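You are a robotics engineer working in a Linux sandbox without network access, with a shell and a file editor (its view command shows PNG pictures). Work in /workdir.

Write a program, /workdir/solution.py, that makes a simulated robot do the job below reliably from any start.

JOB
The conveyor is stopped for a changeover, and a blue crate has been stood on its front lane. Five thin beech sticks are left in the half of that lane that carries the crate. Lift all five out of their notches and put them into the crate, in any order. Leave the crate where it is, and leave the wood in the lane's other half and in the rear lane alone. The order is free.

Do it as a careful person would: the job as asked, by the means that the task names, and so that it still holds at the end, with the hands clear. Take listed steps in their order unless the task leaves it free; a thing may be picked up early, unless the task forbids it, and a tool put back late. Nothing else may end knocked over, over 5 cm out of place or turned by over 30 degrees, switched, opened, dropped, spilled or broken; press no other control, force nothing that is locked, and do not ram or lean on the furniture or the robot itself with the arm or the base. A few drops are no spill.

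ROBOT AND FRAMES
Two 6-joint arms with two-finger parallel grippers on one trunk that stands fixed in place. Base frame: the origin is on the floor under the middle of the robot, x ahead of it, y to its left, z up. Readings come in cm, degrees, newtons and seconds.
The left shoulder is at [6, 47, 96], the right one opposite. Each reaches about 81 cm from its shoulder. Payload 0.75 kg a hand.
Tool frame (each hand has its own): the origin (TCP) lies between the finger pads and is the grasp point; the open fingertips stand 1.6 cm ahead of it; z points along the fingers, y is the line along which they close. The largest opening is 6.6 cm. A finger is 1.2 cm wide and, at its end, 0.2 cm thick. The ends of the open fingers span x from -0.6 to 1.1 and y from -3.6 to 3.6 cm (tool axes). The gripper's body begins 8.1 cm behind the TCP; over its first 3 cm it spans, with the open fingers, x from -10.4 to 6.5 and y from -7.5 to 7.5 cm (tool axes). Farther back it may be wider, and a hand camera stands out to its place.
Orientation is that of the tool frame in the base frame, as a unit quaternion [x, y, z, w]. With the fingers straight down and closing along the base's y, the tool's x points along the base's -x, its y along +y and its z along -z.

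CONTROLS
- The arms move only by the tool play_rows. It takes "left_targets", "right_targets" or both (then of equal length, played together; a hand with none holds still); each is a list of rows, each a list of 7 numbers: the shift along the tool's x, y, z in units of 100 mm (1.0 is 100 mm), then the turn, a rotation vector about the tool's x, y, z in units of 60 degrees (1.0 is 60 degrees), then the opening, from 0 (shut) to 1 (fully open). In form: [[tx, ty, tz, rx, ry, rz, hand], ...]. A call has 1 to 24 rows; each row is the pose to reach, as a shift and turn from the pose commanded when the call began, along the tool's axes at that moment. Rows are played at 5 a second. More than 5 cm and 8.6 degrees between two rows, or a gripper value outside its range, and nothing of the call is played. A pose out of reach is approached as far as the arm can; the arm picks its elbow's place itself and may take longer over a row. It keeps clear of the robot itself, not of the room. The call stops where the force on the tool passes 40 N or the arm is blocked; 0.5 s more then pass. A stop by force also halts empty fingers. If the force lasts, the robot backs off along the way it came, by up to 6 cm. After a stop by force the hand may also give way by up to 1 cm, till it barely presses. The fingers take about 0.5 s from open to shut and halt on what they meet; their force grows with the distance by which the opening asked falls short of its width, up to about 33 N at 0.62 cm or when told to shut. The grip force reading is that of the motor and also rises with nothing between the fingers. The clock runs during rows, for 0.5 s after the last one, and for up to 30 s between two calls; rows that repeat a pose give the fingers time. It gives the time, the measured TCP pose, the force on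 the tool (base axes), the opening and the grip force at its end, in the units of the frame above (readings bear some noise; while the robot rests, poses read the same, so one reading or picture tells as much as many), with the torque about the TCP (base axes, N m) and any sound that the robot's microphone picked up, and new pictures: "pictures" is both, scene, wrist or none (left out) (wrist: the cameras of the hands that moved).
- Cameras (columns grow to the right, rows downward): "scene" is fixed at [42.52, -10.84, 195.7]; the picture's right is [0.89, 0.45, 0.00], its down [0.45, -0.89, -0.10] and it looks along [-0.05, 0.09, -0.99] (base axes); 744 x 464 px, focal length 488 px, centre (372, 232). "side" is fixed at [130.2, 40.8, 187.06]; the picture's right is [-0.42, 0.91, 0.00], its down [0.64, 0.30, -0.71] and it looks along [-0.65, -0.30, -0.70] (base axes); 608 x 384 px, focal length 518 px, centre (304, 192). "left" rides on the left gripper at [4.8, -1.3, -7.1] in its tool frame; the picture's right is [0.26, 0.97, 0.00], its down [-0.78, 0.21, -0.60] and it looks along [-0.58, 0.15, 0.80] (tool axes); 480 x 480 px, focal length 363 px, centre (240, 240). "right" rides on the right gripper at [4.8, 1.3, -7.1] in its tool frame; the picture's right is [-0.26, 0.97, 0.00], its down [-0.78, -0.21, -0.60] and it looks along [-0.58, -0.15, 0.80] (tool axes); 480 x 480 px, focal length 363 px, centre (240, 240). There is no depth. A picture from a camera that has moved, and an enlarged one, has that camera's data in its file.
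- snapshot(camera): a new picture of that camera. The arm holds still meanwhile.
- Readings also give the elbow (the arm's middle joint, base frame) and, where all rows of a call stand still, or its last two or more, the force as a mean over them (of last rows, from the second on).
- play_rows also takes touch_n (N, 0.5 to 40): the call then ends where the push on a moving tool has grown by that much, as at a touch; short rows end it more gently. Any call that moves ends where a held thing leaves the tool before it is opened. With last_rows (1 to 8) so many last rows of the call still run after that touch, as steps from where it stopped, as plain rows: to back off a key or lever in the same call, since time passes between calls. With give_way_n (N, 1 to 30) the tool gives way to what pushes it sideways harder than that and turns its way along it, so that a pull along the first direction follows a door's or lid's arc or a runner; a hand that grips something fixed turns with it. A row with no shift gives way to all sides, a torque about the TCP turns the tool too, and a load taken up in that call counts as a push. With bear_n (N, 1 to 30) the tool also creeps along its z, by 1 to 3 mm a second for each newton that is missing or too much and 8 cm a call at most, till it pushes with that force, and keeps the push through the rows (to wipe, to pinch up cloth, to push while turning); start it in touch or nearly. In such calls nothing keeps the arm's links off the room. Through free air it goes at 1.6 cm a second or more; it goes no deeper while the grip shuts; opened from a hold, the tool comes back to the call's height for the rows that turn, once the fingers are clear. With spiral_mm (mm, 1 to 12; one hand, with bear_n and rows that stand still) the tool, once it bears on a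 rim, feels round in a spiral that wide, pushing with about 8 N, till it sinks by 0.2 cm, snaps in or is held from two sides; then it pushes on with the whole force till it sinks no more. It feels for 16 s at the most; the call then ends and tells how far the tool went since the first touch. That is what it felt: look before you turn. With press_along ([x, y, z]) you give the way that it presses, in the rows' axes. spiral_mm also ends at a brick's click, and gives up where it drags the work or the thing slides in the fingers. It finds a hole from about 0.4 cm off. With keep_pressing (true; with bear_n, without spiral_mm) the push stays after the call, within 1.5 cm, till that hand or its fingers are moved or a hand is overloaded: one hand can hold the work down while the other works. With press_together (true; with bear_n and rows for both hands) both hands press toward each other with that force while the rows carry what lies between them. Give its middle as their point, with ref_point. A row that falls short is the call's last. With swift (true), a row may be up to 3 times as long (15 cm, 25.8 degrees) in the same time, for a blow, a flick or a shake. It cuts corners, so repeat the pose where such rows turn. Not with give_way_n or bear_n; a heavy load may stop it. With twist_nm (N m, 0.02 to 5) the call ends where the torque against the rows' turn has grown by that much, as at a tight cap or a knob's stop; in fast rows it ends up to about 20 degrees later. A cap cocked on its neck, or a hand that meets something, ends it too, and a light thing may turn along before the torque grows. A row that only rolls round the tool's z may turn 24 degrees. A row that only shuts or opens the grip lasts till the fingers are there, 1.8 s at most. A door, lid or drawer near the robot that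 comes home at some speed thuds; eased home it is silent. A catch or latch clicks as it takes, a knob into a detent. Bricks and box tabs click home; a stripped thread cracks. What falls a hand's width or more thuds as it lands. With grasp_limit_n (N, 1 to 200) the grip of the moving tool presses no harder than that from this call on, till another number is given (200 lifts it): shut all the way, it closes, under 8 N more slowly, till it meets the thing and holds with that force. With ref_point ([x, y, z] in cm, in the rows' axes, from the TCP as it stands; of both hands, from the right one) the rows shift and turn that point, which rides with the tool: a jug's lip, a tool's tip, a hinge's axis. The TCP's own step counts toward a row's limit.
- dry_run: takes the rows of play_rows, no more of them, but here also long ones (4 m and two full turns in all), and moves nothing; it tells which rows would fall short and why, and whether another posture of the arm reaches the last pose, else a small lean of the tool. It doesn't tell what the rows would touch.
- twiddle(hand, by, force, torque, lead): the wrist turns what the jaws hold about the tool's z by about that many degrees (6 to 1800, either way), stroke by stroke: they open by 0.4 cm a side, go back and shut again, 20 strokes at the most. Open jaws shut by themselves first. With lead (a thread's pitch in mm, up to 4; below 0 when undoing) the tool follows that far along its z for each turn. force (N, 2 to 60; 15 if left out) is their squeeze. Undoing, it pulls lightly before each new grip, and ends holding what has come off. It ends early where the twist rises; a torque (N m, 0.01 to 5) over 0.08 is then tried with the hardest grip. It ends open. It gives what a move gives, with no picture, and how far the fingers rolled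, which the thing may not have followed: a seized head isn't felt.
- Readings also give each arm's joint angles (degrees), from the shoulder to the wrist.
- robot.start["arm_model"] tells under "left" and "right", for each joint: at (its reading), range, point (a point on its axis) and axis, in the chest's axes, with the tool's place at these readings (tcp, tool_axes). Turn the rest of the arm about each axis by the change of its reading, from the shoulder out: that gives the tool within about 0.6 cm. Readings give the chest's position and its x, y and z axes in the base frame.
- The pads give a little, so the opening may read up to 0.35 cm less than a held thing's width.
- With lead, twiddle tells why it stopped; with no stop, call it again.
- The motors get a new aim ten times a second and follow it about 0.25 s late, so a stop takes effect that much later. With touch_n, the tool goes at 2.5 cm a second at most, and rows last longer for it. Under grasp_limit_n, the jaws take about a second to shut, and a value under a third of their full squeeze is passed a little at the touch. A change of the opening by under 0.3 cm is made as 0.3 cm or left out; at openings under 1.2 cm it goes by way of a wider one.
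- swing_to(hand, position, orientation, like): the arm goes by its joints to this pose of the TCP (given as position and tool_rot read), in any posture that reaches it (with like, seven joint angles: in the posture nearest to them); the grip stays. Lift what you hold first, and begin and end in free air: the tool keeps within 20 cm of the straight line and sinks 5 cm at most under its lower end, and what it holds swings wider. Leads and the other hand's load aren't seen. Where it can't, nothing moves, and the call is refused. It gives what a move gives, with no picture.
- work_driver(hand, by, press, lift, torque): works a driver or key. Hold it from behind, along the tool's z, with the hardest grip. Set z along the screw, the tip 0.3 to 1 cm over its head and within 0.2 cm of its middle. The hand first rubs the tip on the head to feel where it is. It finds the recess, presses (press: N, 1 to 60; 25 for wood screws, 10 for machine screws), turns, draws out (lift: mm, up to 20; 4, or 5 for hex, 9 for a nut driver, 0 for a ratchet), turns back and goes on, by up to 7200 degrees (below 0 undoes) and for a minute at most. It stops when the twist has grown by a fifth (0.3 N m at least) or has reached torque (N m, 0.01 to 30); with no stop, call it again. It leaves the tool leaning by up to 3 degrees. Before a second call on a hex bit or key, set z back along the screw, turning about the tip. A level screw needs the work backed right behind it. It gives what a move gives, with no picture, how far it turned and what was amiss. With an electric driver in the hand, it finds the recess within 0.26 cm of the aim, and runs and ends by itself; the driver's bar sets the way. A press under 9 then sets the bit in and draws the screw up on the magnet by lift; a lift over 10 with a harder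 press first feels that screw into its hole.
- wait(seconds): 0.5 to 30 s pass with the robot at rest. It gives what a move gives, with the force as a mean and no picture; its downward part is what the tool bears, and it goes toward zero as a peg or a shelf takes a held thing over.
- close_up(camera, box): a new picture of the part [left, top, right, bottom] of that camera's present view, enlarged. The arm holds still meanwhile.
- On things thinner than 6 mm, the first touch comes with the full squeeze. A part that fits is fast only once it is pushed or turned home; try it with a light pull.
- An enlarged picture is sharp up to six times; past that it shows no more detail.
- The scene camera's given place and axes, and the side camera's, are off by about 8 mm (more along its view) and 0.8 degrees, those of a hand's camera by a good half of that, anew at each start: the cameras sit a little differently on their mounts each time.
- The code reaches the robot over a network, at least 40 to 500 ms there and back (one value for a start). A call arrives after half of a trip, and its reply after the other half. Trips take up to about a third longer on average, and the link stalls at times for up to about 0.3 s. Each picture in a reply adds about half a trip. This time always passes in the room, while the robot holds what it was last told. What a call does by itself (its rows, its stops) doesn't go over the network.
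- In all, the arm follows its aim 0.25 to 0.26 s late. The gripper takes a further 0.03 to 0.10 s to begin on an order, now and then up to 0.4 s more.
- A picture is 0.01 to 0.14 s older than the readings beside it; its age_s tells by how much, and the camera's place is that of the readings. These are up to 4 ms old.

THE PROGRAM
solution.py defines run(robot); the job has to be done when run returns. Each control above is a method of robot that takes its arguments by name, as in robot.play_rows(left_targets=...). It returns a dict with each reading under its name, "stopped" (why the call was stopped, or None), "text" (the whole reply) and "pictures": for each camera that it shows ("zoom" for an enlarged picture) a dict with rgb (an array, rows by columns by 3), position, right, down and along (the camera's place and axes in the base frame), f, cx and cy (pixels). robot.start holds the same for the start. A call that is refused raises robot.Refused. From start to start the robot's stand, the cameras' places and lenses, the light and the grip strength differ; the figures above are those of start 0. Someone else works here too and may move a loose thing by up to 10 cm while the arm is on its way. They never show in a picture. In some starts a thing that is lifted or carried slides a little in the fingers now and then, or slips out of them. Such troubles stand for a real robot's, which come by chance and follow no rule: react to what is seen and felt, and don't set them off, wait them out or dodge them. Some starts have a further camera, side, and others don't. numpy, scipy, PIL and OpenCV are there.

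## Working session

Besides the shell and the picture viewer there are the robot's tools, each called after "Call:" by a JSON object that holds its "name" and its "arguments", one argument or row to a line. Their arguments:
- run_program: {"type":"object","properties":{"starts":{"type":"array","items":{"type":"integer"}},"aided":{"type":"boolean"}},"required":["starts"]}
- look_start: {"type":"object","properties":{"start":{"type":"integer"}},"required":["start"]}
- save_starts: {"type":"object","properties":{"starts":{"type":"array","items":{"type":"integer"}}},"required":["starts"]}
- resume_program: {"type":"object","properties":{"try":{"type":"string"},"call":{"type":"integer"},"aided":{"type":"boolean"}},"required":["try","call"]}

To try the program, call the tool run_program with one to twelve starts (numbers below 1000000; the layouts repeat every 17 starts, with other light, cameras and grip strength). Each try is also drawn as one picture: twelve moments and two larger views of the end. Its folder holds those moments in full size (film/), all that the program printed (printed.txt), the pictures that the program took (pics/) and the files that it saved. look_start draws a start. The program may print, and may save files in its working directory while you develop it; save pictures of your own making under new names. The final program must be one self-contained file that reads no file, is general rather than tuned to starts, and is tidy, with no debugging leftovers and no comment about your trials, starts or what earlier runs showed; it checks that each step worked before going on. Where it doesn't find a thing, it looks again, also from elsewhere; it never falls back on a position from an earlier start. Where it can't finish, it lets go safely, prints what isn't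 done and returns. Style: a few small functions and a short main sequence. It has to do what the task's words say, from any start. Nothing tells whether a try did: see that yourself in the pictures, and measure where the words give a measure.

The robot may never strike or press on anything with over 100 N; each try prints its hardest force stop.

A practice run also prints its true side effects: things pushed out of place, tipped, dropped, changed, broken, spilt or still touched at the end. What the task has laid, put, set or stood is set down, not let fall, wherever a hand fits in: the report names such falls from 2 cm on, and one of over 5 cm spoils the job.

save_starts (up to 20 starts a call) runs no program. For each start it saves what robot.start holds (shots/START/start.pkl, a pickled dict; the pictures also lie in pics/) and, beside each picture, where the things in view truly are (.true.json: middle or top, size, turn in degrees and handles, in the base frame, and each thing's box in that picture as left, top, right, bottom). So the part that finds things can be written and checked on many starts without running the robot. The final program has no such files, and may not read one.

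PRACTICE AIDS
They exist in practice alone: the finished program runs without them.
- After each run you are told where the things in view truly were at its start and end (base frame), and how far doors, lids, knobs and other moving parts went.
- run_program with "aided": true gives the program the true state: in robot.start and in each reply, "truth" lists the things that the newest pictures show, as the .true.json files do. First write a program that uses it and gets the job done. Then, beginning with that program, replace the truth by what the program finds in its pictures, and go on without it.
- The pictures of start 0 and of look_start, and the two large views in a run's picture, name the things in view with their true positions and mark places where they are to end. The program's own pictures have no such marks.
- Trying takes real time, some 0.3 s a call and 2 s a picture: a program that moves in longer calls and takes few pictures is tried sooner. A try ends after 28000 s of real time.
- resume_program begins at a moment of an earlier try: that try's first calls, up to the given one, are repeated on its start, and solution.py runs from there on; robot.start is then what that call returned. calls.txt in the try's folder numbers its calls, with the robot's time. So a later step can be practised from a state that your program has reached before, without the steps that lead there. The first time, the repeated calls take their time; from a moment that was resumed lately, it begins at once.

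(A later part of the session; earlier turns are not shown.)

View /tmp/slip1008.png

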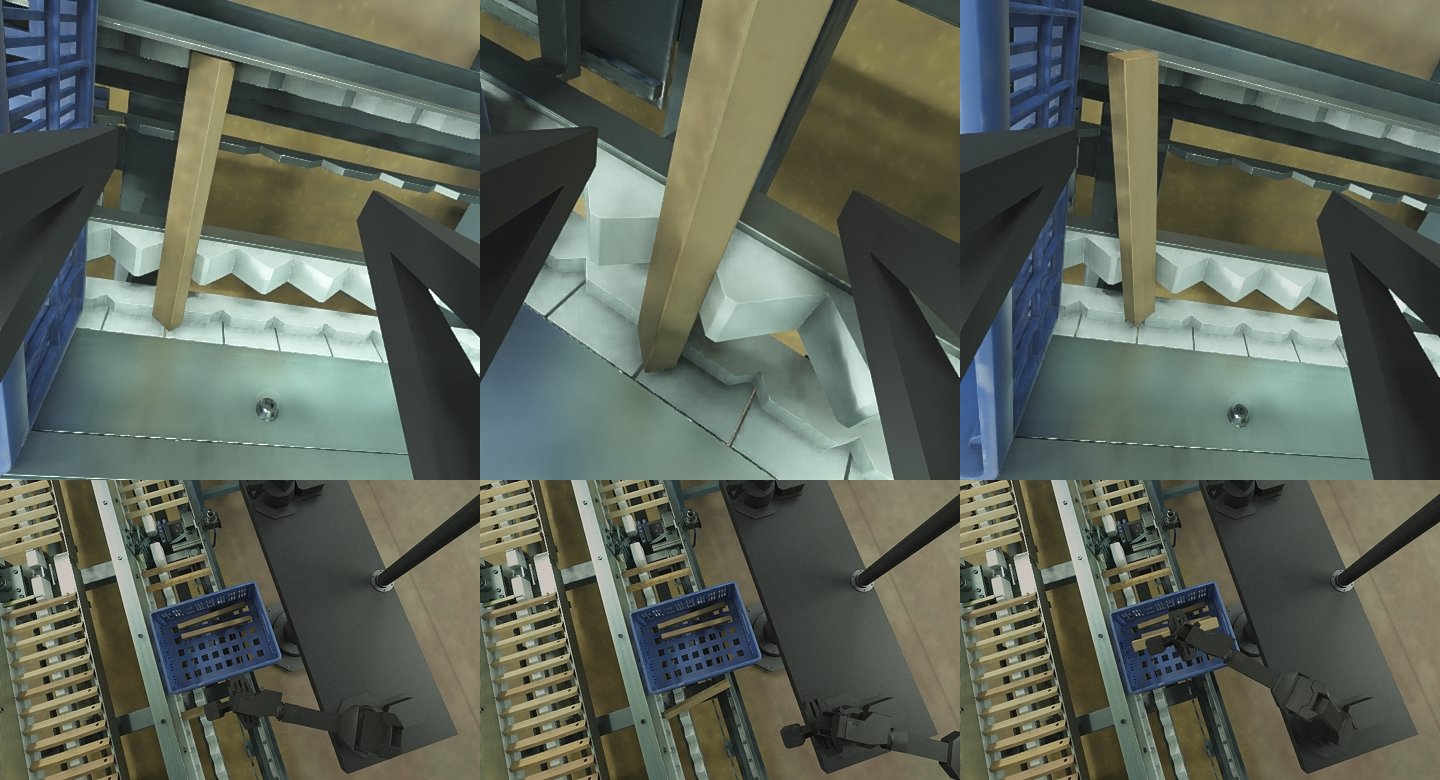

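View /workdir/runs/028_start1014/film.png

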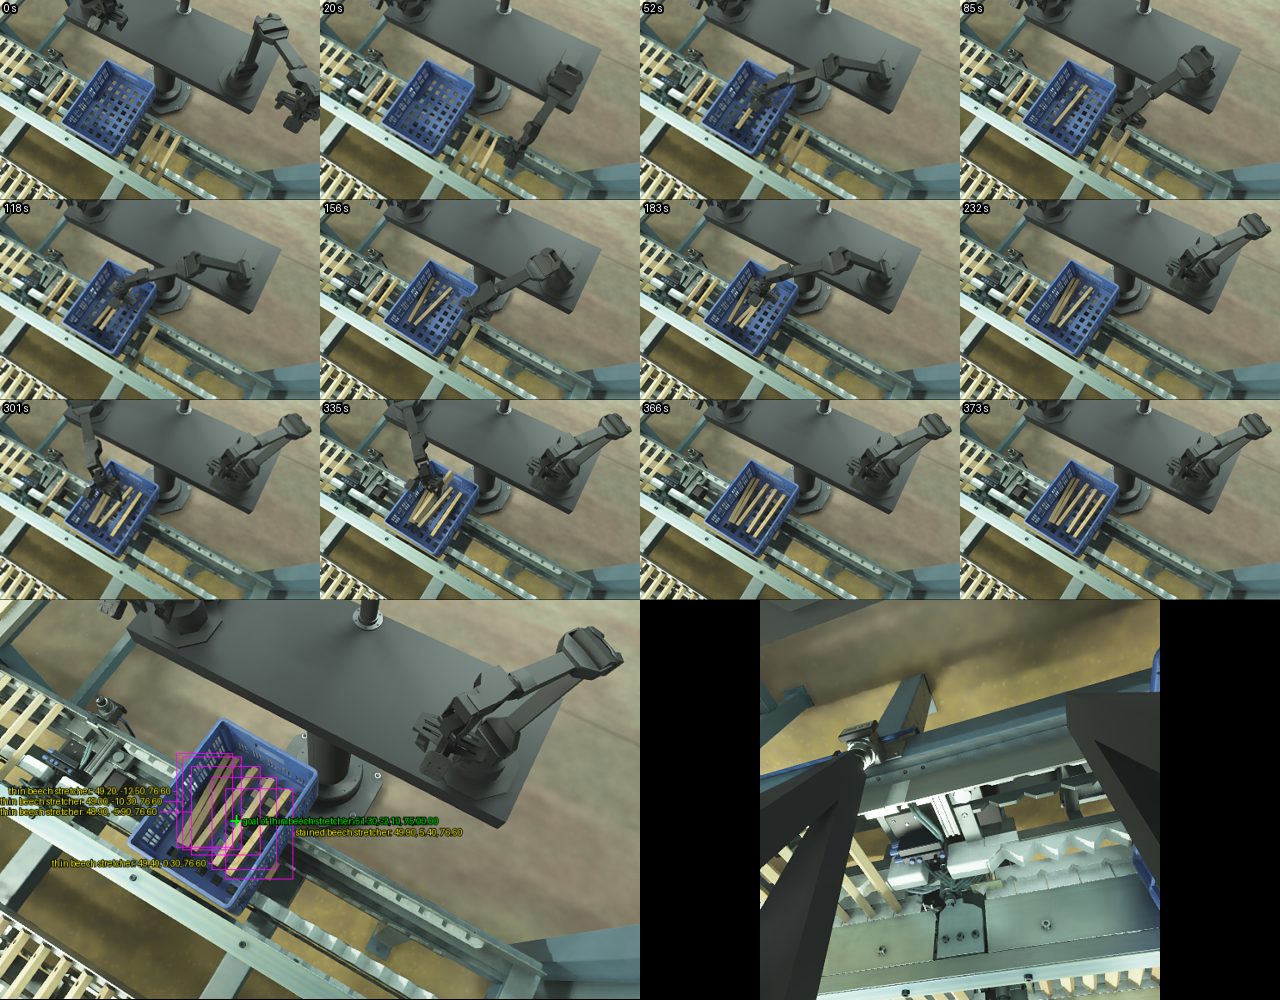

